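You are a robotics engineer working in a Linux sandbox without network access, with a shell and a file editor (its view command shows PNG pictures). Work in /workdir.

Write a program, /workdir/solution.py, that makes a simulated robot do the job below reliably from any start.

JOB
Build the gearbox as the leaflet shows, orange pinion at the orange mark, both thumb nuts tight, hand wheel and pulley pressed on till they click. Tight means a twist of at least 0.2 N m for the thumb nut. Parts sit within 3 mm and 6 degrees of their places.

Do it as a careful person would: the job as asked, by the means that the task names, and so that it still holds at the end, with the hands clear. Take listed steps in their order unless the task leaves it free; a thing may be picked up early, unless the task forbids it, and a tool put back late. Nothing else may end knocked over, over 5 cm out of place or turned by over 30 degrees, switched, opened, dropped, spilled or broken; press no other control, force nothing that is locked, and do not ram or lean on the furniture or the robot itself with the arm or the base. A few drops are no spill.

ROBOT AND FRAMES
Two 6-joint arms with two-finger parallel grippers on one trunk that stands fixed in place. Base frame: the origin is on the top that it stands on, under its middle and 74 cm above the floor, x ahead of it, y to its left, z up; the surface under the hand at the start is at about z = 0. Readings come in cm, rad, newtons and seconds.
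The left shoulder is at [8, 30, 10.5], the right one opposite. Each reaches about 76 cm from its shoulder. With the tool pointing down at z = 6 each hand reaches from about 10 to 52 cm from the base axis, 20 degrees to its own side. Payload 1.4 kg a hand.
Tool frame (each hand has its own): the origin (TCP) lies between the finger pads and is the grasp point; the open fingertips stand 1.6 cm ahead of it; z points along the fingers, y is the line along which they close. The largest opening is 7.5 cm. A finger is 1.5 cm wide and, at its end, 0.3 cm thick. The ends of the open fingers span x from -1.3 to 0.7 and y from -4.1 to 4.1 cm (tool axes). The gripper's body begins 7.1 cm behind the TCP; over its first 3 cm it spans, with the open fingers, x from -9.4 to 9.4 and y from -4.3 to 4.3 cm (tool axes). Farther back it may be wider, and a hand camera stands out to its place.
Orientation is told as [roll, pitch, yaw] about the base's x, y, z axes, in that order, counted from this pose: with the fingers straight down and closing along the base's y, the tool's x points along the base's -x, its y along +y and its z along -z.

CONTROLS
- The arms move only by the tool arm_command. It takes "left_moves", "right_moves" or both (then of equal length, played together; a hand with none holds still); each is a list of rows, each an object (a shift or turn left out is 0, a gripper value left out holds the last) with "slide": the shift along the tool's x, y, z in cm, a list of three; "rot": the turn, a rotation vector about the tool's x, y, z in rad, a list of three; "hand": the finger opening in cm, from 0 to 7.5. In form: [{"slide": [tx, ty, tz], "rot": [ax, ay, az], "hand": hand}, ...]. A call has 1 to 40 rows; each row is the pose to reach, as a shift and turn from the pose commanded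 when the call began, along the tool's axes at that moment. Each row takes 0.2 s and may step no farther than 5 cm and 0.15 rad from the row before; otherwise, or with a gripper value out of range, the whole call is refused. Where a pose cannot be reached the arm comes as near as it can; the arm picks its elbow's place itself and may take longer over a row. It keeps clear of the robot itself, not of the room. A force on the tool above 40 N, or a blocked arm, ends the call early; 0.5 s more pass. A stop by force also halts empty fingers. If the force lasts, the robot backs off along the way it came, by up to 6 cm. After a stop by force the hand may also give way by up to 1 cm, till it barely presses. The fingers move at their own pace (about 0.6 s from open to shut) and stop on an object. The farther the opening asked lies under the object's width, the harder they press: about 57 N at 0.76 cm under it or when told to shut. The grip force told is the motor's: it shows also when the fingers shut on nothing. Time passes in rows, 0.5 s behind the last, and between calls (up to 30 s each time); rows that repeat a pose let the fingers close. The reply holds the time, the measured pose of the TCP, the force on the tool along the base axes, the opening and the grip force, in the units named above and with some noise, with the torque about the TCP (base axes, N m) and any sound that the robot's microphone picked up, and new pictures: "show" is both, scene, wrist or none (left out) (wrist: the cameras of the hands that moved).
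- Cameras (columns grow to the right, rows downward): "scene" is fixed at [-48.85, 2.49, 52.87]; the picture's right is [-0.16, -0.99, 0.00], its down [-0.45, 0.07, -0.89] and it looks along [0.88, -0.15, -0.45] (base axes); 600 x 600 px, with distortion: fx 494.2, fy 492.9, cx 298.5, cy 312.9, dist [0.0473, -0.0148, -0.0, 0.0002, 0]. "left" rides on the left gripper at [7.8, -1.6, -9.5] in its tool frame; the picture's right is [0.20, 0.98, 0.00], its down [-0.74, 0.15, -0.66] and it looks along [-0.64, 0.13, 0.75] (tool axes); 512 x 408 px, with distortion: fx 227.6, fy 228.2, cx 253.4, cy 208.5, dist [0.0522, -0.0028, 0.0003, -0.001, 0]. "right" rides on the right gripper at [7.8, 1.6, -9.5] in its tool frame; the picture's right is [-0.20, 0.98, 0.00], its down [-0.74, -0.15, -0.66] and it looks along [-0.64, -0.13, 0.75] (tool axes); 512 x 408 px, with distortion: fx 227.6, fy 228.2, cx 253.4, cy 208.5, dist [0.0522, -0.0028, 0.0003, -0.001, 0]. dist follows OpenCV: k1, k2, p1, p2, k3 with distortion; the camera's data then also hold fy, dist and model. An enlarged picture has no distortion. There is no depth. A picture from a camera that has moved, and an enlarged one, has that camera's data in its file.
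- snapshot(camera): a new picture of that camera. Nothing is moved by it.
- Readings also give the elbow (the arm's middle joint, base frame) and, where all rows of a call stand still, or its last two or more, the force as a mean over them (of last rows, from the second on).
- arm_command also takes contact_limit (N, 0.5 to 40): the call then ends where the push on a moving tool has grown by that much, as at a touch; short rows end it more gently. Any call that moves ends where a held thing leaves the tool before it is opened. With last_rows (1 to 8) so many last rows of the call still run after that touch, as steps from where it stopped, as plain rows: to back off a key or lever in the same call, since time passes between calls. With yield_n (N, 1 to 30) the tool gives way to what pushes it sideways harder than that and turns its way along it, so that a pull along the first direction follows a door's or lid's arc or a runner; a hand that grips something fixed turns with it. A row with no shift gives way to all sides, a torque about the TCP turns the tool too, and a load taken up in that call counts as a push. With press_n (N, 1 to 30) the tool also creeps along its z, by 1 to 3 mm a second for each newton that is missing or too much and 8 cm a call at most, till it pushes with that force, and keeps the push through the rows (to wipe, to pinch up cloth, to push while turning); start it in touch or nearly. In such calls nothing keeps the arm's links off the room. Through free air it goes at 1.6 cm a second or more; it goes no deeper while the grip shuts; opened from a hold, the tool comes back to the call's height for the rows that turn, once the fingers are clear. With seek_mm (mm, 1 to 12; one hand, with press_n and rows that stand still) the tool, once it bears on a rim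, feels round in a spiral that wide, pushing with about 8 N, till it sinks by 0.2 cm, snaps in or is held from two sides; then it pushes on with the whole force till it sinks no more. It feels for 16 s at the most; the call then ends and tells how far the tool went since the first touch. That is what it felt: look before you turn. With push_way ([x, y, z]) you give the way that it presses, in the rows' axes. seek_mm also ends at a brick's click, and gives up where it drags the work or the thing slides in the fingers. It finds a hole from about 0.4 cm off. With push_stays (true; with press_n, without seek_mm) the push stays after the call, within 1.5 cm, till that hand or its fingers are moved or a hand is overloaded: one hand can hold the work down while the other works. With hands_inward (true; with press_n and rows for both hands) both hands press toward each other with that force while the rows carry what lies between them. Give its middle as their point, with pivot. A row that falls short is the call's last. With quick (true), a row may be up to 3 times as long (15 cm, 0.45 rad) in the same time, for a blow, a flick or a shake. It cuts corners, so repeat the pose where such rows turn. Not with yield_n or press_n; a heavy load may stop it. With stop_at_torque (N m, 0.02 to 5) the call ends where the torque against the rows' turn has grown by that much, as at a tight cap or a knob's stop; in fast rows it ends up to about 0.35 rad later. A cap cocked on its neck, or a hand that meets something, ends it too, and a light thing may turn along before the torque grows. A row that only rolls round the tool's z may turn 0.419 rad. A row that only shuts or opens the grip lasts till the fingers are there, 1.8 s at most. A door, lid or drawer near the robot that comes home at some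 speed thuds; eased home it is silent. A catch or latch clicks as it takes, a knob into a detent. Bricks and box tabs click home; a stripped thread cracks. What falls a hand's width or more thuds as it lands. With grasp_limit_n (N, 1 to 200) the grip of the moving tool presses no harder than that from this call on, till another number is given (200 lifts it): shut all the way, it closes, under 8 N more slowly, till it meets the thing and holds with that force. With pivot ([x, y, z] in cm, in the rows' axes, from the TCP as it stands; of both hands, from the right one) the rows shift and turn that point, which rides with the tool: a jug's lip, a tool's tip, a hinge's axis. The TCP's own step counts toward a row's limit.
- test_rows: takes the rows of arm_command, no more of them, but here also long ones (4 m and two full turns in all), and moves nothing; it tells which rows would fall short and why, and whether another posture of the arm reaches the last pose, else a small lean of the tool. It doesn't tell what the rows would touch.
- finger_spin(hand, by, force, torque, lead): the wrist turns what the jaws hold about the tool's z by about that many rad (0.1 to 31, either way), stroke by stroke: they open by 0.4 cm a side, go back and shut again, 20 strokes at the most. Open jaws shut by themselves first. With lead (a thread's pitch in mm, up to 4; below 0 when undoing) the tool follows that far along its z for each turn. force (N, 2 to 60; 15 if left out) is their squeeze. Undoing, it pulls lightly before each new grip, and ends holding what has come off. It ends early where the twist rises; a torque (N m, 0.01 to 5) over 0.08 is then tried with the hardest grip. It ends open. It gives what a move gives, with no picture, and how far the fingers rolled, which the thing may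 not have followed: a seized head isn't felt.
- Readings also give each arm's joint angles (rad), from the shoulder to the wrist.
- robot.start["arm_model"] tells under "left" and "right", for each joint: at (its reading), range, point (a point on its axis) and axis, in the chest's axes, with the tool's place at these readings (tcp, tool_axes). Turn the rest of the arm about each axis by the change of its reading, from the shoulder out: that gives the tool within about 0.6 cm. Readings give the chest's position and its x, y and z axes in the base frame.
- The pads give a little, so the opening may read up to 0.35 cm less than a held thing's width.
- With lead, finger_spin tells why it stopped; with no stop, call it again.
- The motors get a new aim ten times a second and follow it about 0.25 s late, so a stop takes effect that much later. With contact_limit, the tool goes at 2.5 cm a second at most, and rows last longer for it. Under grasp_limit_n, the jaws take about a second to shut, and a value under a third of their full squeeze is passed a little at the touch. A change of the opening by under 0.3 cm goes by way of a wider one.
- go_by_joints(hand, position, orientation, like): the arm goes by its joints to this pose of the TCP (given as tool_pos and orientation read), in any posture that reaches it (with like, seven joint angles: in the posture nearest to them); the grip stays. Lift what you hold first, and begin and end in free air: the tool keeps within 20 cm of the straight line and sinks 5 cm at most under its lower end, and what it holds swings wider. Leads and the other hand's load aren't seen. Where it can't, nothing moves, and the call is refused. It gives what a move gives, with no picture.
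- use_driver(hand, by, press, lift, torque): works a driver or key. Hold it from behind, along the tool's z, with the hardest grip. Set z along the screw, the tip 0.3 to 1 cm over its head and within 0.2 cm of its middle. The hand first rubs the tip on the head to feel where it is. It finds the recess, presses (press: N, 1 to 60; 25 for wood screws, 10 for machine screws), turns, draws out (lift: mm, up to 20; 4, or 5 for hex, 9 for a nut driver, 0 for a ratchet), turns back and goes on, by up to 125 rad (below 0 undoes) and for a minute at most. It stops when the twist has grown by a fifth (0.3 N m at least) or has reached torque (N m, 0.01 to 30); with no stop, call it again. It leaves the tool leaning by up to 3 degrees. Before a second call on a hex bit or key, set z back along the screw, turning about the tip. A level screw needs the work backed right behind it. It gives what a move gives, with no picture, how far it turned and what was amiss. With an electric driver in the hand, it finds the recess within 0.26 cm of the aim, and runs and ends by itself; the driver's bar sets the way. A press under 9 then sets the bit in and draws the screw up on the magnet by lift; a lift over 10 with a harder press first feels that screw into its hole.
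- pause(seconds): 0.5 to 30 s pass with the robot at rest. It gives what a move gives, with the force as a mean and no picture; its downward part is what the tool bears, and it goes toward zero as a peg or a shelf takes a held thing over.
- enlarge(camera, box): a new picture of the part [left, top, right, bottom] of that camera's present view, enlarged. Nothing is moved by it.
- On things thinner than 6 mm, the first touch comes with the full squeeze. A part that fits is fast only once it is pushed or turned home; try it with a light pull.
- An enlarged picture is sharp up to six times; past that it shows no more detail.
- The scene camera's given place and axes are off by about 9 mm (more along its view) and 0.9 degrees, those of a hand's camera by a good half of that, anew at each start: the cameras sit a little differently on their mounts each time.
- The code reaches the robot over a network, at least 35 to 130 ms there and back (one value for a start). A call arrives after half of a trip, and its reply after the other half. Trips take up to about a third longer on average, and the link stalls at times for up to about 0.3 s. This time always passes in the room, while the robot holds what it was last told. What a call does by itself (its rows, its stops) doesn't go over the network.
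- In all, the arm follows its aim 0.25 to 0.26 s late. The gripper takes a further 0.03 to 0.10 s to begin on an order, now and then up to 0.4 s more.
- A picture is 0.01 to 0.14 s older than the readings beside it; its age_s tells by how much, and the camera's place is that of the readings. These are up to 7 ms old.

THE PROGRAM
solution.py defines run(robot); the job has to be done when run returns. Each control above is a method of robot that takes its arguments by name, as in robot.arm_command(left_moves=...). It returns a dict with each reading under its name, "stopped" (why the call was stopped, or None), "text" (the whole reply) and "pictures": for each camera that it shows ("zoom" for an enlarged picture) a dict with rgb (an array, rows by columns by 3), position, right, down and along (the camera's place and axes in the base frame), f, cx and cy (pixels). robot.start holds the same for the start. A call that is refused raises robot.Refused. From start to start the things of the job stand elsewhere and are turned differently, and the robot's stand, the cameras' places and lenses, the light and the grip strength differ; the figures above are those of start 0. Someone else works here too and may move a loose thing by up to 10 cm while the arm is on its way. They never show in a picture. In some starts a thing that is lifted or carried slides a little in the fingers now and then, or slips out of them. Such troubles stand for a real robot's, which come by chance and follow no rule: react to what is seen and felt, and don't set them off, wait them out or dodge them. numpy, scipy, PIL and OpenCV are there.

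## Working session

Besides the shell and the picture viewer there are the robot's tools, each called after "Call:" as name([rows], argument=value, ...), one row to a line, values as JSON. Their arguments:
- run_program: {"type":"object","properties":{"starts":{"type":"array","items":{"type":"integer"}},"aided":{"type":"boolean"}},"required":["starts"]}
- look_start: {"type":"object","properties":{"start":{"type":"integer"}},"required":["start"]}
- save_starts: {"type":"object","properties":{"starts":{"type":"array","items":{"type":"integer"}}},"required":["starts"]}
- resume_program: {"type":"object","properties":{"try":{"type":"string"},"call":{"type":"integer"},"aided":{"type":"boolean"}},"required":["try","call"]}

Start 0 reads:
time: 0.0
left_tool_pos: [30.93, 29.48, 17.97]
left_orientation: [-0.016, -0.506, 0.003]
left_wrist_force: [0.2, 0.5, -0.6]
left_wrist_torque: [0.0, 0.01, 0.0]
left_finger_gap: 7.51
left_grasp_force: 0.1
left_joint angles: [0.012, -0.365, 0.0, 1.937, 1.063, 1.562, 0.014]
left_elbow: [-1.65, 30.08, 35.29]
right_tool_pos: [39.75, -29.49, 12.23]
right_orientation: [0.009, 0.021, -0.005]
right_wrist_force: [-0.6, 0.6, -0.4]
right_wrist_torque: [0.0, -0.03, 0.03]
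right_finger_gap: 7.49
right_grasp_force: 0.1
right_joint angles: [0.009, 0.45, 0.0, 1.286, 1.426, 1.56, 0.012]
right_elbow: [19.49, -29.61, 34.17]
chest position: [0.02, -0.01, 10.51]
chest axes: [[1.0, 0.0, 0.0], [0.0, 1.0, 0.0], [0.0, 0.0, 1.0]]
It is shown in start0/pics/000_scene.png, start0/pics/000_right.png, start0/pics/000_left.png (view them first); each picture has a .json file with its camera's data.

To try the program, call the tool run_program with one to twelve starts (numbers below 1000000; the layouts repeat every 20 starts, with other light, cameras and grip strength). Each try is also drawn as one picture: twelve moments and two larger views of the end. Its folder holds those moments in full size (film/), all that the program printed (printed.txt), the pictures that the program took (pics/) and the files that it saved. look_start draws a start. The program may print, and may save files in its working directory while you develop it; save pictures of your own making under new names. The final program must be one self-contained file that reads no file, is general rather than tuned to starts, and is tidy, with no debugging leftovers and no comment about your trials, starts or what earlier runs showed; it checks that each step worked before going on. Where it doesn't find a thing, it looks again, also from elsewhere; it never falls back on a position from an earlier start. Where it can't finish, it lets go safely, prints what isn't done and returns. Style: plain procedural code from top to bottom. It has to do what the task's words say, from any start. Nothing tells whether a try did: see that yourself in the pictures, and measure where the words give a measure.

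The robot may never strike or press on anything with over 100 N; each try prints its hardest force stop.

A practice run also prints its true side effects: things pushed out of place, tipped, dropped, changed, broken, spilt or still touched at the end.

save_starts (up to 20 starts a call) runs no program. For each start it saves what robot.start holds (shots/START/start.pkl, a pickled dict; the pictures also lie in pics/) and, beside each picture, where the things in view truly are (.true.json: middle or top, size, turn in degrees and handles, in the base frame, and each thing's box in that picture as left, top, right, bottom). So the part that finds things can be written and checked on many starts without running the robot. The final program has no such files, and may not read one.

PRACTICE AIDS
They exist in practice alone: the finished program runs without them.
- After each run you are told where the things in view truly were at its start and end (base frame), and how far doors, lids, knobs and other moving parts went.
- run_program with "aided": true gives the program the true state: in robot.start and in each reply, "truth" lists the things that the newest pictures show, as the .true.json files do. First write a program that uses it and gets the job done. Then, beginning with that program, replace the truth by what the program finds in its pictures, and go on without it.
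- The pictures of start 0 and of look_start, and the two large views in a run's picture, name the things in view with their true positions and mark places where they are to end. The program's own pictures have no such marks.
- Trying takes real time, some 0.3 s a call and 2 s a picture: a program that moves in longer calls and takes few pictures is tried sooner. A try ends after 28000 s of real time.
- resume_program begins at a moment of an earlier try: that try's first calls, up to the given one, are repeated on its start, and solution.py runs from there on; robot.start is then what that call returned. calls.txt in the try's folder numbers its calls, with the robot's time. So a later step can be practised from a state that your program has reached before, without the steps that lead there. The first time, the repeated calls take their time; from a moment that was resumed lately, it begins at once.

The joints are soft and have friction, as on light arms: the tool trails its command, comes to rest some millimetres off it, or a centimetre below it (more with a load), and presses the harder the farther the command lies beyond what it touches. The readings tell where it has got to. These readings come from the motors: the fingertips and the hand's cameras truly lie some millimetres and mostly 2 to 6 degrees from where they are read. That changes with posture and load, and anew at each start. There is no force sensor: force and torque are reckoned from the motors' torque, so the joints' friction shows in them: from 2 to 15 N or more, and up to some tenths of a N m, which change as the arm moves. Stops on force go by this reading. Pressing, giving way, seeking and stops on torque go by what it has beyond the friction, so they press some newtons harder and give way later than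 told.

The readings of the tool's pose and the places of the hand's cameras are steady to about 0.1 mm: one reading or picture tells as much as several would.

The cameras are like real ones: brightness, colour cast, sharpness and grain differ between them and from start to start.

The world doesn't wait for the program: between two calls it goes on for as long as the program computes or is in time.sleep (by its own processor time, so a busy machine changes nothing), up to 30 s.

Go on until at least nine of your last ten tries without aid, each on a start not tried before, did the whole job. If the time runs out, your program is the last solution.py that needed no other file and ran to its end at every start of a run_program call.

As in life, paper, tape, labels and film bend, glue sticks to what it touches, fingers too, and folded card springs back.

```bash
cd /workdir && ls -laR . | head -50 && cat start0/pics/*.json; nproc; free -g; python3 -c "import cv2, numpy, scipy, sys; print(cv2.__version__, numpy.__version__, scipy.__version__, sys.version)"; pip list 2>/dev/null
```

```text
.:
total 16
drwxr-xr-x  4 agent agent 4096 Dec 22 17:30 .
drwxr-xr-x 22 root  root  4096 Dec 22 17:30 ..
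drwxr-xr-x  2 agent agent 4096 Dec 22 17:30 pics
drwxr-xr-x  3 agent agent 4096 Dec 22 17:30 start0

./pics:
total 8
drwxr-xr-x 2 agent agent 4096 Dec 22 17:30 .
drwxr-xr-x 4 agent agent 4096 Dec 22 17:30 ..

./start0:
total 12
drwxr-xr-x 3 agent agent 4096 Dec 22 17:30 .
drwxr-xr-x 4 agent agent 4096 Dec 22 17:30 ..
drwxr-xr-x 2 agent agent 4096 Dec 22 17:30 pics

./start0/pics:
total 980
drwxr-xr-x 2 agent agent   4096 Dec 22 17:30 .
drwxr-xr-x 3 agent agent   4096 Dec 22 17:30 ..
-rw-r--r-- 1 agent agent    274 Jan  1  1970 000_left.json
-rw-r--r-- 1 agent agent 252048 Jan  1  1970 000_left.png
-rw-r--r-- 1 agent agent    274 Jan  1  1970 000_right.json
-rw-r--r-- 1 agent agent 258087 Jan  1  1970 000_right.png
-rw-r--r-- 1 agent agent    270 Jan  1  1970 000_scene.json
-rw-r--r-- 1 agent agent 464103 Jan  1  1970 000_scene.png
{"position": [19.55, 28.05, 22.56], "right": [-0.1734, 0.9784, -0.1125], "down": [0.3287, 0.1652, 0.9299], "along": [0.9284, 0.1242, -0.3502], "f": 227.6, "cx": 253.4, "cy": 208.5, "fy": 228.2, "dist": [0.0522, -0.0028, 0.0003, -0.001, 0], "model": "radial", "age_s": 0.032}{"position": [32.11, -27.92, 21.91], "right": [0.2075, 0.9782, 0.0052], "down": [0.7508, -0.1627, 0.6402], "along": [0.6271, -0.129, -0.7682], "f": 227.6, "cx": 253.4, "cy": 208.5, "fy": 228.2, "dist": [0.0522, -0.0028, 0.0003, -0.001, 0], "model": "radial", "age_s": 0.028}{"position": [-48.85, 2.49, 52.87], "right": [-0.1646, -0.9864, 0.0], "down": [-0.4456, 0.0743, -0.8922], "along": [0.88, -0.1468, -0.4517], "f": 494.2, "cx": 298.5, "cy": 312.9, "fy": 492.9, "dist": [0.0473, -0.0148, -0.0, 0.0002, 0], "model": "radial", "age_s": 0.038}2
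               total        used        free      shared  buff/cache   available
Mem:               3           0           3           0           0           3
Swap:              0           0           0
4.12.0 2.3.5 1.16.1 3.13.15 (main, Aug  5 2026, 12:25:43) [GCC 15.3.0]
```

View /workdir/start0/pics/000_scene.png

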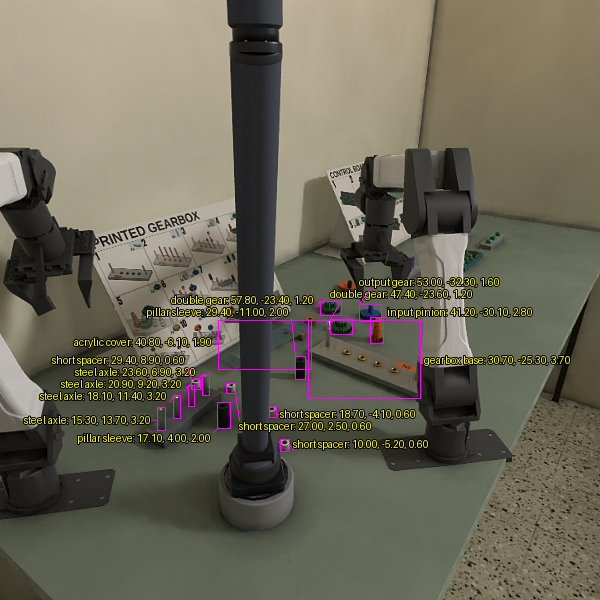

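View /workdir/start0/pics/000_right.png

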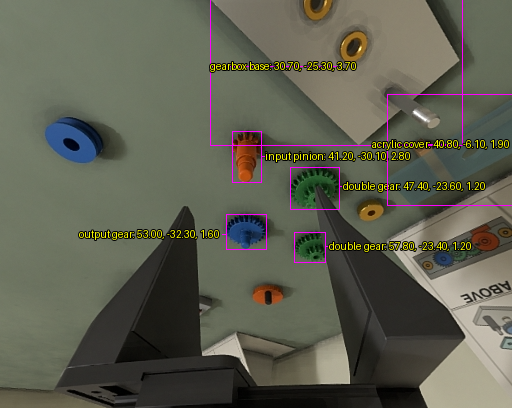

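View /workdir/start0/pics/000_left.png

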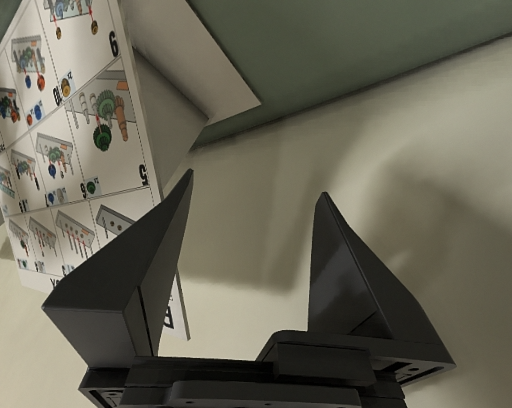

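Call:
save_starts(starts=[0,1,2,3,4,5,6,7,8,9,10,11,12,13,14,15,16,17,18,19])

```text
shots/0: start.pkl, pics/000_scene.true.json, pics/000_right.true.json, pics/000_left.true.json
shots/1: start.pkl, pics/000_scene.true.json, pics/000_right.true.json, pics/000_left.true.json
shots/2: start.pkl, pics/000_scene.true.json, pics/000_right.true.json, pics/000_left.true.json
shots/3: start.pkl, pics/000_scene.true.json, pics/000_right.true.json, pics/000_left.true.json
shots/4: start.pkl, pics/000_scene.true.json, pics/000_right.true.json, pics/000_left.true.json
shots/5: start.pkl, pics/000_scene.true.json, pics/000_right.true.json, pics/000_left.true.json
shots/6: start.pkl, pics/000_scene.true.json, pics/000_right.true.json, pics/000_left.true.json
shots/7: start.pkl, pics/000_scene.true.json, pics/000_right.true.json, pics/000_left.true.json
shots/8: start.pkl, pics/000_scene.true.json, pics/000_right.true.json, pics/000_left.true.json
shots/9: start.pkl, pics/000_scene.true.json, pics/000_right.true.json, pics/000_left.true.json
shots/10: start.pkl, pics/000_scene.true.json, pics/000_right.true.json, pics/000_left.true.json
shots/11: start.pkl, pics/000_scene.true.json, pics/000_right.true.json, pics/000_left.true.json
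shots/12: start.pkl, pics/000_scene.true.json, pics/000_right.true.json, pics/000_left.true.json
shots/13: start.pkl, pics/000_scene.true.json, pics/000_right.true.json, pics/000_left.true.json
shots/14: start.pkl, pics/000_scene.true.json, pics/000_right.true.json, pics/000_left.true.json
shots/15: start.pkl, pics/000_scene.true.json, pics/000_right.true.json, pics/000_left.true.json
shots/16: start.pkl, pics/000_scene.true.json, pics/000_right.true.json, pics/000_left.true.json
shots/17: start.pkl, pics/000_scene.true.json, pics/000_right.true.json, pics/000_left.true.json
shots/18: start.pkl, pics/000_scene.true.json, pics/000_right.true.json, pics/000_left.true.json
shots/19: start.pkl, pics/000_scene.true.json, pics/000_right.true.json, pics/000_left.true.json
```

```bash
cd /workdir && ls -R shots/0; python3 -c "
import pickle, json
d=pickle.load(open('shots/0/start.pkl','rb'))
for k,v in d.items():
    if k=='pictures':
        for c,p in v.items():
            print(c,{a:(b if a!='rgb' else b.shape) for a,b in p.items()})
    else: print(k,v)
for c in ['scene','right','left']:
    print(c)
    t=json.load(open(f'shots/0/pics/000_{c}.true.json'))
    print(json.dumps(t))
"
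```

```text
shots/0:
pics
start.pkl

shots/0/pics:
000_left.json
000_left.png
000_left.true.json
000_right.json
000_right.png
000_right.true.json
000_scene.json
000_scene.png
000_scene.true.json
stopped None
text time: 0.0
left_tool_pos: [30.93, 29.48, 17.97]
left_orientation: [-0.016, -0.506, 0.003]
left_wrist_force: [0.2, 0.5, -0.6]
left_wrist_torque: [0.0, 0.01, 0.0]
left_finger_gap: 7.51
left_grasp_force: 0.1
left_joint angles: [0.012, -0.365, 0.0, 1.937, 1.063, 1.562, 0.014]
left_elbow: [-1.65, 30.08, 35.29]
right_tool_pos: [39.75, -29.49, 12.23]
right_orientation: [0.009, 0.021, -0.005]
right_wrist_force: [-0.6, 0.6, -0.4]
right_wrist_torque: [0.0, -0.03, 0.03]
right_finger_gap: 7.49
right_grasp_force: 0.1
right_joint angles: [0.009, 0.45, 0.0, 1.286, 1.426, 1.56, 0.012]
right_elbow: [19.49, -29.61, 34.17]
chest position: [0.02, -0.01, 10.51]
chest axes: [[1.0, 0.0, 0.0], [0.0, 1.0, 0.0], [0.0, 0.0, 1.0]]
time 0.0
left_tool_pos [30.93, 29.48, 17.97]
left_orientation [-0.016, -0.506, 0.003]
left_wrist_force [0.2, 0.5, -0.6]
left_wrist_torque [0.0, 0.01, 0.0]
left_finger_gap 7.51
left_grasp_force 0.1
left_joint angles [0.012, -0.365, 0.0, 1.937, 1.063, 1.562, 0.014]
left_elbow [-1.65, 30.08, 35.29]
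right_tool_pos [39.75, -29.49, 12.23]
right_orientation [0.009, 0.021, -0.005]
right_wrist_force [-0.6, 0.6, -0.4]
right_wrist_torque [0.0, -0.03, 0.03]
right_finger_gap 7.49
right_grasp_force 0.1
right_joint angles [0.009, 0.45, 0.0, 1.286, 1.426, 1.56, 0.012]
right_elbow [19.49, -29.61, 34.17]
chest position [0.02, -0.01, 10.51]
chest axes [[1.0, 0.0, 0.0], [0.0, 1.0, 0.0], [0.0, 0.0, 1.0]]
scene {'position': array([-48.85,   2.49,  52.87]), 'right': array([-0.1646, -0.9864,  0.    ]), 'down': array([-0.4456,  0.0743, -0.8922]), 'along': array([ 0.88  , -0.1468, -0.4517]), 'f': 494.2, 'cx': 298.5, 'cy': 312.9, 'fy': 492.9, 'dist': array([ 0.0473, -0.0148, -0.    ,  0.0002,  0.    ]), 'model': 'radial', 'age_s': 0.038, 'rgb': (600, 600, 3)}
right {'position': array([ 32.11, -27.92,  21.91]), 'right': array([0.2075, 0.9782, 0.0052]), 'down': array([ 0.7508, -0.1627,  0.6402]), 'along': array([ 0.6271, -0.129 , -0.7682]), 'f': 227.6, 'cx': 253.4, 'cy': 208.5, 'fy': 228.2, 'dist': array([ 0.0522, -0.0028,  0.0003, -0.001 ,  0.    ]), 'model': 'radial', 'age_s': 0.028, 'rgb': (408, 512, 3)}
left {'position': array([19.55, 28.05, 22.56]), 'right': array([-0.1734,  0.9784, -0.1125]), 'down': array([0.3287, 0.1652, 0.9299]), 'along': array([ 0.9284,  0.1242, -0.3502]), 'f': 227.6, 'cx': 253.4, 'cy': 208.5, 'fy': 228.2, 'dist': array([ 0.0522, -0.0028,  0.0003, -0.001 ,  0.    ]), 'model': 'radial', 'age_s': 0.032, 'rgb': (408, 512, 3)}
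arm_model {'left': {'at': [0.01204, -0.36408, 0.0, 1.93679, 1.06291, 1.5619, 0.01379], 'range': [[-2.58309, 3.01942], [-1.53589, 2.05949], [0.0, 0.0], [0.03491, 3.05433], [-1.53589, 1.53589], [0.03491, 3.10669], [-2.05949, 2.05949]], 'point': [[6.0, 30.0, -4.09], [8.0, 29.97, 0.0], [8.0, 29.97, 0.0], [-1.4, 30.09, 24.67], [23.11, 29.79, 30.63], [30.15, 29.71, 26.07], [28.41, 29.7, 21.07]], 'axis': [[0.0, 0.0, -1.0], [0.012, 0.9999, 0.0], [0.0, 0.0, 0.0], [0.012, 0.9999, 0.0], [0.012, 0.9999, 0.0], [0.8746, -0.0105, 0.4848], [-0.4846, 0.0146, 0.8746]], 'slides': [False, False, False, False, False, False, False], 'tcp': [30.91, 29.49, 7.48], 'tool_axes': [[-0.8747, -0.0033, -0.4846], [0.0042, 0.9999, -0.0144], [0.4846, -0.0146, -0.8746]]}, 'right': {'at': [0.00785, 0.44977, 0.0, 1.28596, 1.42593, 1.56102, 0.01274], 'range': [[-2.58309, 3.01942], [-1.53589, 2.05949], [0.0, 0.0], [0.03491, 3.05433], [-1.53589, 1.53589], [0.03491, 3.10669], [-2.05949, 2.05949]], 'point': [[6.0, -30.0, -4.09], [8.0, -29.98, 0.0], [8.0, -29.98, 0.0], [19.48, -29.89, 23.78], [44.63, -29.69, 25.68], [48.43, -29.66, 18.2], [44.41, -29.66, 14.75]], 'axis': [[0.0, 0.0, 1.0], [-0.0079, 1.0, 0.0], [0.0, 0.0, 0.0], [-0.0079, 1.0, 0.0], [-0.0079, 1.0, 0.0], [-0.9998, -0.0079, 0.02], [-0.02, 0.0096, -0.9998]], 'slides': [False, False, False, False, False, False, False], 'tcp': [39.75, -29.51, 1.74], 'tool_axes': [[-0.9998, 0.0048, 0.0201], [0.005, 0.9999, 0.0095], [-0.02, 0.0096, -0.9998]]}}
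scene
{"time_s": 0.0, "things": [{"name": "gearbox base", "centre": [30.7, -25.3, 3.7], "size": [24.4, 8.0, 7.4], "yaw": 43.0, "tilt": 0, "foot_top_z": [0.0, 7.4], "box": [308, 320, 420, 398]}, {"name": "steel axle", "centre": [15.3, 13.7, 3.2], "size": [0.8, 0.8, 5.6], "yaw": -39.0, "tilt": 0, "foot_top_z": [0.4, 6.0], "box": [157, 407, 165, 430]}, {"name": "steel axle", "centre": [18.1, 11.4, 3.2], "size": [0.8, 0.8, 5.6], "yaw": -39.0, "tilt": 0, "foot_top_z": [0.4, 6.0], "box": [173, 395, 180, 418]}, {"name": "steel axle", "centre": [20.9, 9.2, 3.2], "size": [0.8, 0.8, 5.6], "yaw": -39.0, "tilt": 0, "foot_top_z": [0.4, 6.0], "box": [188, 385, 194, 406]}, {"name": "steel axle", "centre": [23.6, 6.9, 3.2], "size": [0.8, 0.8, 5.6], "yaw": -39.0, "tilt": 0, "foot_top_z": [0.4, 6.0], "box": [202, 374, 209, 395]}, {"name": "short spacer", "centre": [18.7, -4.1, 0.6], "size": [1.6, 1.6, 1.2], "yaw": -7.0, "tilt": 0, "foot_top_z": [0.0, 1.2], "box": [269, 406, 276, 417]}, {"name": "short spacer", "centre": [10.0, -5.2, 0.6], "size": [1.6, 1.6, 1.2], "yaw": 32.0, "tilt": 0, "foot_top_z": [0.0, 1.2], "box": [280, 439, 289, 451]}, {"name": "short spacer", "centre": [29.4, 8.9, 0.6], "size": [1.6, 1.6, 1.2], "yaw": 175.0, "tilt": 0, "foot_top_z": [0.0, 1.2], "box": [191, 379, 200, 389]}, {"name": "short spacer", "centre": [27.0, 2.5, 0.6], "size": [1.6, 1.6, 1.2], "yaw": 134.0, "tilt": 0, "foot_top_z": [0.0, 1.2], "box": [226, 383, 235, 393]}, {"name": "pillar sleeve", "centre": [29.4, -11.0, 2.0], "size": [2.0, 2.0, 4.0], "yaw": 107.0, "tilt": 0, "foot_top_z": [0.0, 4.1], "box": [295, 356, 305, 379]}, {"name": "pillar sleeve", "centre": [17.1, 4.0, 2.0], "size": [2.0, 2.0, 4.0], "yaw": -80.0, "tilt": 0, "foot_top_z": [0.0, 4.1], "box": [217, 402, 230, 428]}, {"name": "input pinion",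 "centre": [41.2, -30.1, 2.8], "size": [2.8, 2.8, 5.6], "yaw": -1.0, "tilt": 0, "foot_top_z": [0.0, 5.6], "box": [370, 317, 383, 343]}, {"name": "double gear", "centre": [47.4, -23.6, 1.2], "size": [5.2, 5.2, 2.4], "yaw": -53.0, "tilt": 0, "foot_top_z": [0.0, 2.4], "box": [330, 319, 352, 334]}, {"name": "double gear", "centre": [57.8, -23.4, 1.2], "size": [5.2, 5.2, 2.4], "yaw": -55.0, "tilt": 0, "foot_top_z": [0.0, 2.4], "box": [320, 301, 341, 315]}, {"name": "output gear", "centre": [53.0, -32.3, 1.6], "size": [5.2, 5.2, 3.2], "yaw": 167.0, "tilt": 0, "foot_top_z": [0.0, 3.2], "box": [359, 304, 381, 321]}, {"name": "acrylic cover", "centre": [40.8, -6.1, 1.9], "size": [23.2, 5.0, 0.5], "yaw": -50.0, "tilt": 0, "foot_top_z": [1.6, 2.1], "box": [218, 320, 311, 369]}]}
right
{"time_s": 0.0, "things": [{"name": "gearbox base", "centre": [30.7, -25.3, 3.7], "size": [24.4, 8.0, 7.4], "yaw": 43.0, "tilt": 0, "foot_top_z": [0.0, 7.4], "box": [210, -7, 462, 145]}, {"name": "steel axle", "centre": [15.3, 13.7, 3.2], "size": [0.8, 0.8, 5.6], "yaw": -39.0, "tilt": 0, "foot_top_z": [0.4, 6.0]}, {"name": "steel axle", "centre": [18.1, 11.4, 3.2], "size": [0.8, 0.8, 5.6], "yaw": -39.0, "tilt": 0, "foot_top_z": [0.4, 6.0]}, {"name": "steel axle", "centre": [20.9, 9.2, 3.2], "size": [0.8, 0.8, 5.6], "yaw": -39.0, "tilt": 0, "foot_top_z": [0.4, 6.0]}, {"name": "steel axle", "centre": [23.6, 6.9, 3.2], "size": [0.8, 0.8, 5.6], "yaw": -39.0, "tilt": 0, "foot_top_z": [0.4, 6.0]}, {"name": "short spacer", "centre": [18.7, -4.1, 0.6], "size": [1.6, 1.6, 1.2], "yaw": -7.0, "tilt": 0, "foot_top_z": [0.0, 1.2]}, {"name": "short spacer", "centre": [10.0, -5.2, 0.6], "size": [1.6, 1.6, 1.2], "yaw": 32.0, "tilt": 0, "foot_top_z": [0.0, 1.2]}, {"name": "short spacer", "centre": [29.4, 8.9, 0.6], "size":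 [1.6, 1.6, 1.2], "yaw": 175.0, "tilt": 0, "foot_top_z": [0.0, 1.2]}, {"name": "short spacer", "centre": [27.0, 2.5, 0.6], "size": [1.6, 1.6, 1.2], "yaw": 134.0, "tilt": 0, "foot_top_z": [0.0, 1.2]}, {"name": "pillar sleeve", "centre": [29.4, -11.0, 2.0], "size": [2.0, 2.0, 4.0], "yaw": 107.0, "tilt": 0, "foot_top_z": [0.0, 4.1]}, {"name": "pillar sleeve", "centre": [17.1, 4.0, 2.0], "size": [2.0, 2.0, 4.0], "yaw": -80.0, "tilt": 0, "foot_top_z": [0.0, 4.1]}, {"name": "input pinion", "centre": [41.2, -30.1, 2.8], "size": [2.8, 2.8, 5.6], "yaw": -1.0, "tilt": 0, "foot_top_z": [0.0, 5.6], "box": [232, 131, 261, 182]}, {"name": "double gear", "centre": [47.4, -23.6, 1.2], "size": [5.2, 5.2, 2.4], "yaw": -53.0, "tilt": 0, "foot_top_z": [0.0, 2.4], "box": [290, 167, 339, 209]}, {"name": "double gear", "centre": [57.8, -23.4, 1.2], "size": [5.2, 5.2, 2.4], "yaw": -55.0, "tilt": 0, "foot_top_z": [0.0, 2.4], "box": [294, 232, 325, 262]}, {"name": "output gear", "centre": [53.0, -32.3, 1.6], "size": [5.2, 5.2, 3.2], "yaw": 167.0, "tilt": 0, "foot_top_z": [0.0, 3.2], "box": [226, 214, 266, 249]}, {"name": "acrylic cover", "centre": [40.8, -6.1, 1.9], "size": [23.2, 5.0, 0.5], "yaw": -50.0, "tilt": 0, "foot_top_z": [1.6, 2.1], "box": [387, 94, 521, 205]}]}
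left
{"time_s": 0.0, "things": [{"name": "gearbox base", "centre": [30.7, -25.3, 3.7], "size": [24.4, 8.0, 7.4], "yaw": 43.0, "tilt": 0, "foot_top_z": [0.0, 7.4]}, {"name": "steel axle", "centre": [15.3, 13.7, 3.2], "size": [0.8, 0.8, 5.6], "yaw": -39.0, "tilt": 0, "foot_top_z": [0.4, 6.0]}, {"name": "steel axle", "centre": [18.1, 11.4, 3.2], "size": [0.8, 0.8, 5.6], "yaw": -39.0, "tilt": 0, "foot_top_z": [0.4, 6.0]}, {"name": "steel axle", "centre": [20.9, 9.2, 3.2], "size": [0.8, 0.8, 5.6], "yaw": -39.0, "tilt": 0, "foot_top_z": [0.4, 6.0]}, {"name": "steel axle", "centre": [23.6, 6.9, 3.2], "size": [0.8, 0.8, 5.6], "yaw": -39.0, "tilt": 0, "foot_top_z": [0.4, 6.0]}, {"name": "short spacer", "centre": [18.7, -4.1, 0.6], "size": [1.6, 1.6, 1.2], "yaw": -7.0, "tilt": 0, "foot_top_z": [0.0, 1.2]}, {"name": "short spacer", "centre": [10.0, -5.2, 0.6], "size": [1.6, 1.6, 1.2], "yaw": 32.0, "tilt": 0, "foot_top_z": [0.0, 1.2]}, {"name": "short spacer", "centre": [29.4, 8.9, 0.6], "size": [1.6, 1.6, 1.2], "yaw": 175.0, "tilt": 0, "foot_top_z": [0.0, 1.2]}, {"name": "short spacer", "centre": [27.0, 2.5, 0.6], "size": [1.6, 1.6, 1.2], "yaw": 134.0, "tilt": 0, "foot_top_z": [0.0, 1.2]}, {"name": "pillar sleeve", "centre": [29.4, -11.0, 2.0], "size": [2.0, 2.0, 4.0], "yaw": 107.0, "tilt": 0, "foot_top_z": [0.0, 4.1]}, {"name": "pillar sleeve", "centre": [17.1, 4.0, 2.0], "size": [2.0, 2.0, 4.0], "yaw": -80.0, "tilt": 0, "foot_top_z": [0.0, 4.1]}, {"name": "input pinion", "centre": [41.2, -30.1, 2.8], "size": [2.8, 2.8, 5.6], "yaw": -1.0, "tilt": 0, "foot_top_z": [0.0, 5.6]}, {"name": "double gear", "centre": [47.4, -23.6, 1.2], "size": [5.2, 5.2, 2.4], "yaw": -53.0, "tilt": 0, "foot_top_z": [0.0, 2.4]}, {"name": "double gear", "centre": [57.8, -23.4, 1.2], "size": [5.2, 5.2, 2.4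], "yaw": -55.0, "tilt": 0, "foot_top_z": [0.0, 2.4]}, {"name": "output gear", "centre": [53.0, -32.3, 1.6], "size": [5.2, 5.2, 3.2], "yaw": 167.0, "tilt": 0, "foot_top_z": [0.0, 3.2]}, {"name": "acrylic cover", "centre": [40.8, -6.1, 1.9], "size": [23.2, 5.0, 0.5], "yaw": -50.0, "tilt": 0, "foot_top_z": [1.6, 2.1]}]}
```

```bash
cd /workdir && python3 -c "
import pickle, json
import numpy as np, cv2
for s in range(20):
    t=json.load(open(f'shots/{s}/pics/000_scene.true.json'))
    d=pickle.load(open(f'shots/{s}/start.pkl','rb'))
    print('---',s, d['left_tool_pos'],d['left_orientation'],d['right_tool_pos'],d['right_orientation'], d['pictures']['scene']['position'],d['pictures']['scene']['along'], d['pictures']['scene']['f'], d['pictures']['right']['f'])
    print('; '.join(f\"{x['name'][:12]} {x['centre'][0]},{x['centre'][1]}\"+(f\" y{x['yaw']}\" if x['name'] in('gearbox base','acrylic cover') else '') for x in t['things']))
ims=[cv2.imread(f'shots/{s}/pics/000_scene.png') for s in range(20)]
for k in range(0,20,4):
    cv2.imwrite(f'pics/m{k}.png', np.vstack([np.hstack(ims[k:k+2]),np.hstack(ims[k+2:k+4])]))
"
```

```text
--- 0 [30.93, 29.48, 17.97] [-0.016, -0.506, 0.003] [39.75, -29.49, 12.23] [0.009, 0.021, -0.005] [-48.85   2.49  52.87] [ 0.88   -0.1468 -0.4517] 494.2 227.6
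gearbox base 30.7,-25.3 y43.0; steel axle 15.3,13.7; steel axle 18.1,11.4; steel axle 20.9,9.2; steel axle 23.6,6.9; short spacer 18.7,-4.1; short spacer 10.0,-5.2; short spacer 29.4,8.9; short spacer 27.0,2.5; pillar sleev 29.4,-11.0; pillar sleev 17.1,4.0; input pinion 41.2,-30.1; double gear 47.4,-23.6; double gear 57.8,-23.4; output gear 53.0,-32.3; acrylic cove 40.8,-6.1 y-50.0
--- 1 [39.76, 29.41, 11.43] [-0.012, 0.012, 0.002] [39.76, -29.49, 12.2] [0.01, 0.021, -0.007] [ 12.78 -81.04  32.1 ] [ 0.218   0.9377 -0.2705] 512.0 227.6
gearbox base 20.9,2.5 y-30.0; steel axle 41.0,40.7; steel axle 41.0,37.1; steel axle 40.9,33.5; steel axle 40.9,29.9; short spacer 33.8,51.9; short spacer 32.1,18.8; short spacer 50.7,31.6; short spacer 25.8,18.0; pillar sleev 40.7,22.2; pillar sleev 45.1,19.3; input pinion 21.2,-14.6; double gear 36.7,-12.3; double gear 36.8,-23.5; output gear 15.3,-21.6; acrylic cove 46.5,3.8 y-97.0
--- 2 [29.86, 24.26, 11.69] [-0.01, 0.009, -0.007] [39.78, -29.42, 12.19] [0.012, 0.021, -0.006] [-55.35  -2.5   54.39] [ 0.8729 -0.0988 -0.4778] 611.9 227.6
gearbox base 31.0,-22.5 y58.0; steel axle 14.9,12.5; steel axle 17.8,10.4; steel axle 20.7,8.2; steel axle 23.6,6.1; short spacer 3.3,16.2; short spacer 29.5,9.1; short spacer 29.5,13.5; short spacer 20.7,-6.2; pillar sleev -1.2,14.9; pillar sleev 12.3,7.3; input pinion 42.5,-29.1; double gear 49.1,-25.8; double gear 54.8,-29.8; output gear 47.7,-39.2; acrylic cove 40.3,-6.4 y-45.0
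--- 3 [30.9, 29.44, 18.13] [-0.018, -0.512, 0.007] [39.82, -29.45, 12.19] [0.011, 0.019, -0.003] [-45.16  30.56  36.61] [ 0.8367 -0.4646 -0.29  ] 702.1 227.6
gearbox base 30.8,-15.9 y-45.0; steel axle 17.5,16.7; steel axle 20.1,14.2; steel axle 22.7,11.6; steel axle 25.2,9.1; short spacer 18.7,-26.8; short spacer 9.5,-0.2; short spacer 5.5,10.7; short spacer 24.2,18.2; pillar sleev 22.2,-22.9; pillar sleev 16.7,-3.7; input pinion 43.6,-36.1; double gear 49.2,-27.4; double gear 59.8,-35.0; output gear 35.7,-45.2; acrylic cove 33.7,-4.1 y-45.0
--- 4 [39.84, 29.43, 11.38] [-0.012, 0.01, 0.004] [39.81, -29.47, 12.2] [0.01, 0.019, -0.003] [-29.54  54.8   54.33] [ 0.6434 -0.6215 -0.447 ] 588.9 227.6
gearbox base 21.3,-8.1 y144.0; steel axle 38.3,31.5; steel axle 37.2,28.1; steel axle 36.2,24.6; steel axle 35.2,21.2; short spacer 12.7,7.9; short spacer 49.4,20.2; short spacer 27.5,11.0; pillar sleev 56.1,24.7; pillar sleev 35.1,13.6; input pinion 17.4,-25.9; double gear 35.3,-23.0; double gear 40.3,-33.8; output gear 16.4,-34.0; acrylic cove 43.5,-1.4 y-94.0; thumb nut 42.5,-21.8
--- 5 [30.93, 29.47, 18.03] [-0.019, -0.507, 0.007] [39.76, -29.48, 12.18] [0.012, 0.024, -0.009] [-45.89  24.61  49.38] [ 0.8096 -0.4328 -0.3966] 794.3 227.6
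gearbox base 29.6,-16.2 y-50.0; steel axle 18.0,11.1; steel axle 20.6,8.7; steel axle 23.3,6.2; steel axle 25.9,3.8; short spacer 19.4,-2.3; short spacer 12.2,24.0; short spacer 40.8,-16.1; pillar sleev 30.0,-4.7; pillar sleev 10.9,3.5; input pinion 25.4,-25.7; double gear 52.0,-24.8; double gear 59.1,-33.1; output gear 43.3,-37.7; acrylic cove 40.3,-6.4 y-45.0; thumb nut 51.1,-17.3
--- 6 [39.88, 29.43, 12.16] [-0.012, 0.003, 0.007] [39.72, -29.49, 12.22] [0.009, 0.023, -0.005] [-10.46 111.91  59.87] [ 0.3325 -0.837  -0.4345] 826.0 227.6
gearbox base 28.7,9.4 y-89.0; steel axle 44.9,38.2; steel axle 44.6,34.6; steel axle 44.4,31.1; steel axle 44.1,27.5; short spacer 48.1,22.3; short spacer 25.7,28.0; short spacer 40.8,22.0; pillar sleev 29.3,42.0; pillar sleev 38.8,-2.1; double gear 33.6,-9.4; double gear 39.4,-23.3; output gear 8.3,-9.4; acrylic cove 45.4,6.7 y-92.0; thumb nut 45.8,-9.7; thumb nut 46.7,-19.1
--- 7 [39.81, 29.47, 12.36] [-0.009, 0.008, 0.005] [39.87, -29.44, 12.74] [0.014, 0.019, -0.007] [ 1.89 81.92 47.77] [ 0.3482 -0.8181 -0.4577] 691.7 227.6
gearbox base 31.9,5.4 y-83.0; steel axle 38.1,43.3; steel axle 38.4,39.7; steel axle 38.8,36.1; steel axle 39.2,32.5; short spacer 10.8,-4.4; short spacer 18.8,7.9; short spacer 21.9,12.0; short spacer 45.2,35.3; pillar sleev 29.5,32.2; pillar sleev 36.1,23.2; double gear 38.4,-13.4; double gear 36.9,-24.5; acrylic cove 44.6,9.6 y-78.0; thumb nut 41.8,-6.2; thumb nut 53.3,-19.5
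--- 8 [39.82, 29.44, 11.44] [-0.012, 0.011, 0.005] [39.83, -29.56, 12.22] [0.01, 0.019, -0.005] [  7.28  -1.36 108.32] [ 0.2042 -0.0054 -0.9789] 750.6 227.6
gearbox base 26.0,7.7 y100.0; steel axle 46.4,30.3; steel axle 45.6,26.8; steel axle 44.7,23.3; steel axle 43.9,19.8; short spacer 14.7,-2.9; short spacer 35.3,1.1; short spacer 47.1,12.6; short spacer 35.8,5.6; pillar sleev 31.0,27.9; pillar sleev 44.6,36.4; input pinion 20.5,-21.1; double gear 34.3,-21.8; double gear 46.5,-33.4; output gear 27.2,-17.7; acrylic cove 47.2,-2.2 y-89.0
--- 9 [39.78, 29.44, 11.4] [-0.012, 0.012, 0.002] [39.87, -29.42, 12.17] [0.012, 0.019, -0.007] [-17.65 117.62  60.92] [ 0.4043 -0.8311 -0.3819] 826.0 227.6
gearbox base 30.6,8.4 y-92.0; steel axle 43.8,42.8; steel axle 42.9,39.3; steel axle 42.0,35.8; steel axle 41.1,32.3; short spacer 38.5,9.7; short spacer 21.8,17.6; short spacer 48.9,45.2; pillar sleev 29.3,30.7; pillar sleev 15.2,18.8; input pinion 18.3,-9.2; double gear 41.8,-16.2; acrylic cove 44.0,7.0 y-90.0; thumb nut 43.6,-8.4; thumb nut 50.9,-15.0; hand wheel 43.2,-27.1
--- 10 [30.88, 29.55, 18.18] [-0.016, -0.512, 0.008] [39.89, -29.48, 12.19] [0.011, 0.017, -0.005] [ 29.76 -95.87  45.54] [ 0.0422  0.8846 -0.4645] 641.2 227.6
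gearbox base 26.9,-15.4 y-46.0; steel axle 16.8,12.6; steel axle 19.4,10.1; steel axle 22.0,7.6; steel axle 24.5,5.1; short spacer 12.8,14.8; short spacer 28.4,11.3; short spacer 25.7,26.2; short spacer 11.6,21.9; pillar sleev 10.1,2.0; pillar sleev 18.8,-19.5; input pinion 33.8,-36.9; double gear 45.0,-29.5; double gear 58.7,-27.5; output gear 35.3,-46.5; acrylic cove 36.4,-7.9 y-57.0
--- 11 [39.78, 29.44, 10.64] [-0.012, 0.012, 0.005] [39.78, -29.44, 12.98] [0.011, -0.005, -0.004] [ -6.57  -6.52 103.93] [ 0.355   0.1216 -0.9269] 729.5 227.6
gearbox base 30.5,7.0 y-90.0; steel axle 40.8,34.2; steel axle 40.3,30.6; steel axle 39.7,27.1; steel axle 39.2,23.5; short spacer 18.8,29.0; short spacer 39.1,18.2; short spacer 38.4,11.5; short spacer 17.6,18.9; pillar sleev 44.6,39.7; pillar sleev 34.3,39.9; input pinion 27.1,-9.5; double gear 37.1,-10.9; double gear 38.6,-21.0; output gear 18.2,-20.1; acrylic cove 44.3,6.4 y-90.0
--- 12 [30.21, 24.26, 18.03] [-0.14, -0.491, 0.026] [39.78, -29.51, 12.2] [0.01, 0.021, -0.007] [  36.85 -107.11   33.74] [-0.0104  0.9627 -0.2704] 545.5 227.6
gearbox base 27.6,-24.4 y44.0; steel axle 17.8,12.6; steel axle 20.0,9.8; steel axle 22.3,7.0; steel axle 24.5,4.2; short spacer 14.0,17.4; short spacer 3.3,-12.3; short spacer 9.0,10.9; short spacer 21.2,-16.3; pillar sleev 15.3,-19.6; pillar sleev 20.1,-6.6; input pinion 35.2,-34.8; double gear 38.5,-27.7; double gear 44.0,-36.8; output gear 39.1,-49.0; acrylic cove 38.1,-8.0 y-45.0
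--- 13 [39.71, 29.48, 11.79] [-0.012, 0.014, 0.003] [39.84, -29.44, 12.41] [0.009, 0.011, -0.004] [-38.59 111.11 113.4 ] [ 0.424  -0.6849 -0.5926] 826.0 227.6
gearbox base 19.3,-19.0 y177.0; steel axle 46.0,15.5; steel axle 46.3,11.9; steel axle 46.7,8.3; steel axle 47.0,4.7; short spacer 33.3,-10.9; short spacer 26.4,15.5; short spacer 39.8,10.9; pillar sleev 59.5,21.1; pillar sleev 34.2,-6.5; input pinion 35.3,-17.6; double gear 31.0,-32.4; double gear 32.6,-44.6; output gear 13.6,-38.9; acrylic cove 43.3,-10.7 y-89.0; thumb nut 45.6,-26.4
--- 14 [39.8, 29.41, 11.43] [-0.012, 0.011, 0.003] [39.71, -29.5, 12.15] [0.012, 0.024, -0.005] [  2.02  14.75 101.63] [ 0.2996 -0.1731 -0.9382] 750.4 227.6
gearbox base 23.3,-3.8 y176.0; steel axle 49.1,29.1; steel axle 48.3,25.6; steel axle 47.5,22.1; steel axle 46.7,18.6; short spacer 29.5,5.9; short spacer 34.1,8.4; short spacer 11.5,16.9; short spacer 32.0,15.0; pillar sleev 41.1,18.6; pillar sleev 49.1,12.0; input pinion 23.7,-25.8; double gear 30.1,-15.7; double gear 40.4,-35.7; output gear 32.3,-25.2; acrylic cove 44.0,-3.0 y-90.0
--- 15 [39.88, 29.45, 12.02] [-0.011, 0.003, 0.004] [39.85, -29.49, 12.21] [0.012, 0.019, -0.005] [  5.9  -92.29  53.28] [ 0.3028  0.7793 -0.5486] 689.1 227.6
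gearbox base 33.5,-11.1 y-83.0; steel axle 41.3,20.8; steel axle 42.0,17.3; steel axle 42.7,13.8; steel axle 43.4,10.3; short spacer 10.9,6.3; short spacer 35.9,28.7; short spacer 48.8,8.6; short spacer 43.5,2.8; pillar sleev 20.9,-3.4; pillar sleev 22.8,-10.6; input pinion 23.1,-18.6; double gear 31.4,-29.5; double gear 45.7,-41.6; output gear 32.2,-38.2; acrylic cove 45.6,-13.8 y-99.0
--- 16 [29.9, 24.31, 12.48] [-0.007, 0.009, -0.005] [39.74, -29.47, 11.79] [0.014, 0.012, -0.005] [115.25 -22.65  51.52] [-0.8387  0.2828 -0.4654] 641.4 227.6
gearbox base 32.2,-7.7 y-176.0; steel axle 3.2,15.5; steel axle 6.8,15.2; steel axle 10.4,15.0; steel axle 14.0,14.7; short spacer 29.8,5.6; short spacer 10.6,3.6; short spacer 46.8,2.1; short spacer 48.9,11.1; pillar sleev 5.2,7.8; pillar sleev -7.6,13.7; input pinion 39.2,-19.3; double gear 39.8,4.3; double gear 63.1,11.9; output gear 55.7,0.1; acrylic cove 31.0,13.9 y-1.0
--- 17 [39.72, 29.47, 11.43] [-0.011, 0.012, 0.005] [39.79, -29.55, 12.19] [0.01, 0.021, -0.005] [-26.84 -84.13  53.66] [ 0.603   0.6841 -0.4104] 609.2 227.6
gearbox base 24.7,-6.9 y-158.0; steel axle 43.4,16.3; steel axle 43.3,12.7; steel axle 43.2,9.1; short spacer 34.7,9.9; short spacer 40.3,-7.2; short spacer 49.3,8.4; short spacer 48.5,23.4; pillar sleev 20.6,7.4; pillar sleev 49.3,31.2; input pinion 27.8,-28.7; double gear 35.2,-27.5; double gear 33.2,-35.2; output gear 18.8,-28.5; acrylic cove 47.7,-9.6 y-92.0; thumb nut 49.9,-30.4
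--- 18 [39.53, 29.51, 11.31] [-0.009, 0.02, 0.005] [39.83, -29.46, 12.17] [0.012, 0.019, -0.007] [-26.28  66.19  46.61] [ 0.6211 -0.7028 -0.347 ] 582.0 227.6
gearbox base 22.1,-3.6 y-34.0; steel axle 41.2,26.9; steel axle 41.0,23.3; steel axle 40.9,19.7; steel axle 40.7,16.1; short spacer 35.6,26.2; short spacer 39.4,31.9; pillar sleev 43.4,34.6; pillar sleev 47.0,24.0; input pinion 24.1,-20.7; double gear 39.1,-19.0; double gear 38.4,-30.9; output gear 23.9,-31.3; acrylic cove 44.2,-1.4 y-88.0; thumb nut 47.9,-16.5; thumb nut 46.7,-24.1
--- 19 [18.51, 62.77, 11.57] [0.0, 0.01, 0.017] [39.79, -29.48, 12.26] [0.011, 0.019, -0.007] [-28.63 -51.91  51.62] [ 0.6934  0.594  -0.4079] 684.6 227.6
gearbox base 27.1,40.9 y80.0; steel axle 42.7,58.5; steel axle 42.5,54.9; steel axle 42.4,51.3; steel axle 42.2,47.7; short spacer 15.4,54.2; short spacer 17.1,48.1; short spacer 28.0,21.1; pillar sleev 49.6,71.7; pillar sleev 42.1,65.5; input pinion 16.0,26.0; double gear 32.7,13.0; double gear 14.6,17.5; output gear 8.9,6.6; acrylic cove 41.3,29.7 y-85.0; thumb nut 34.3,19.7
```

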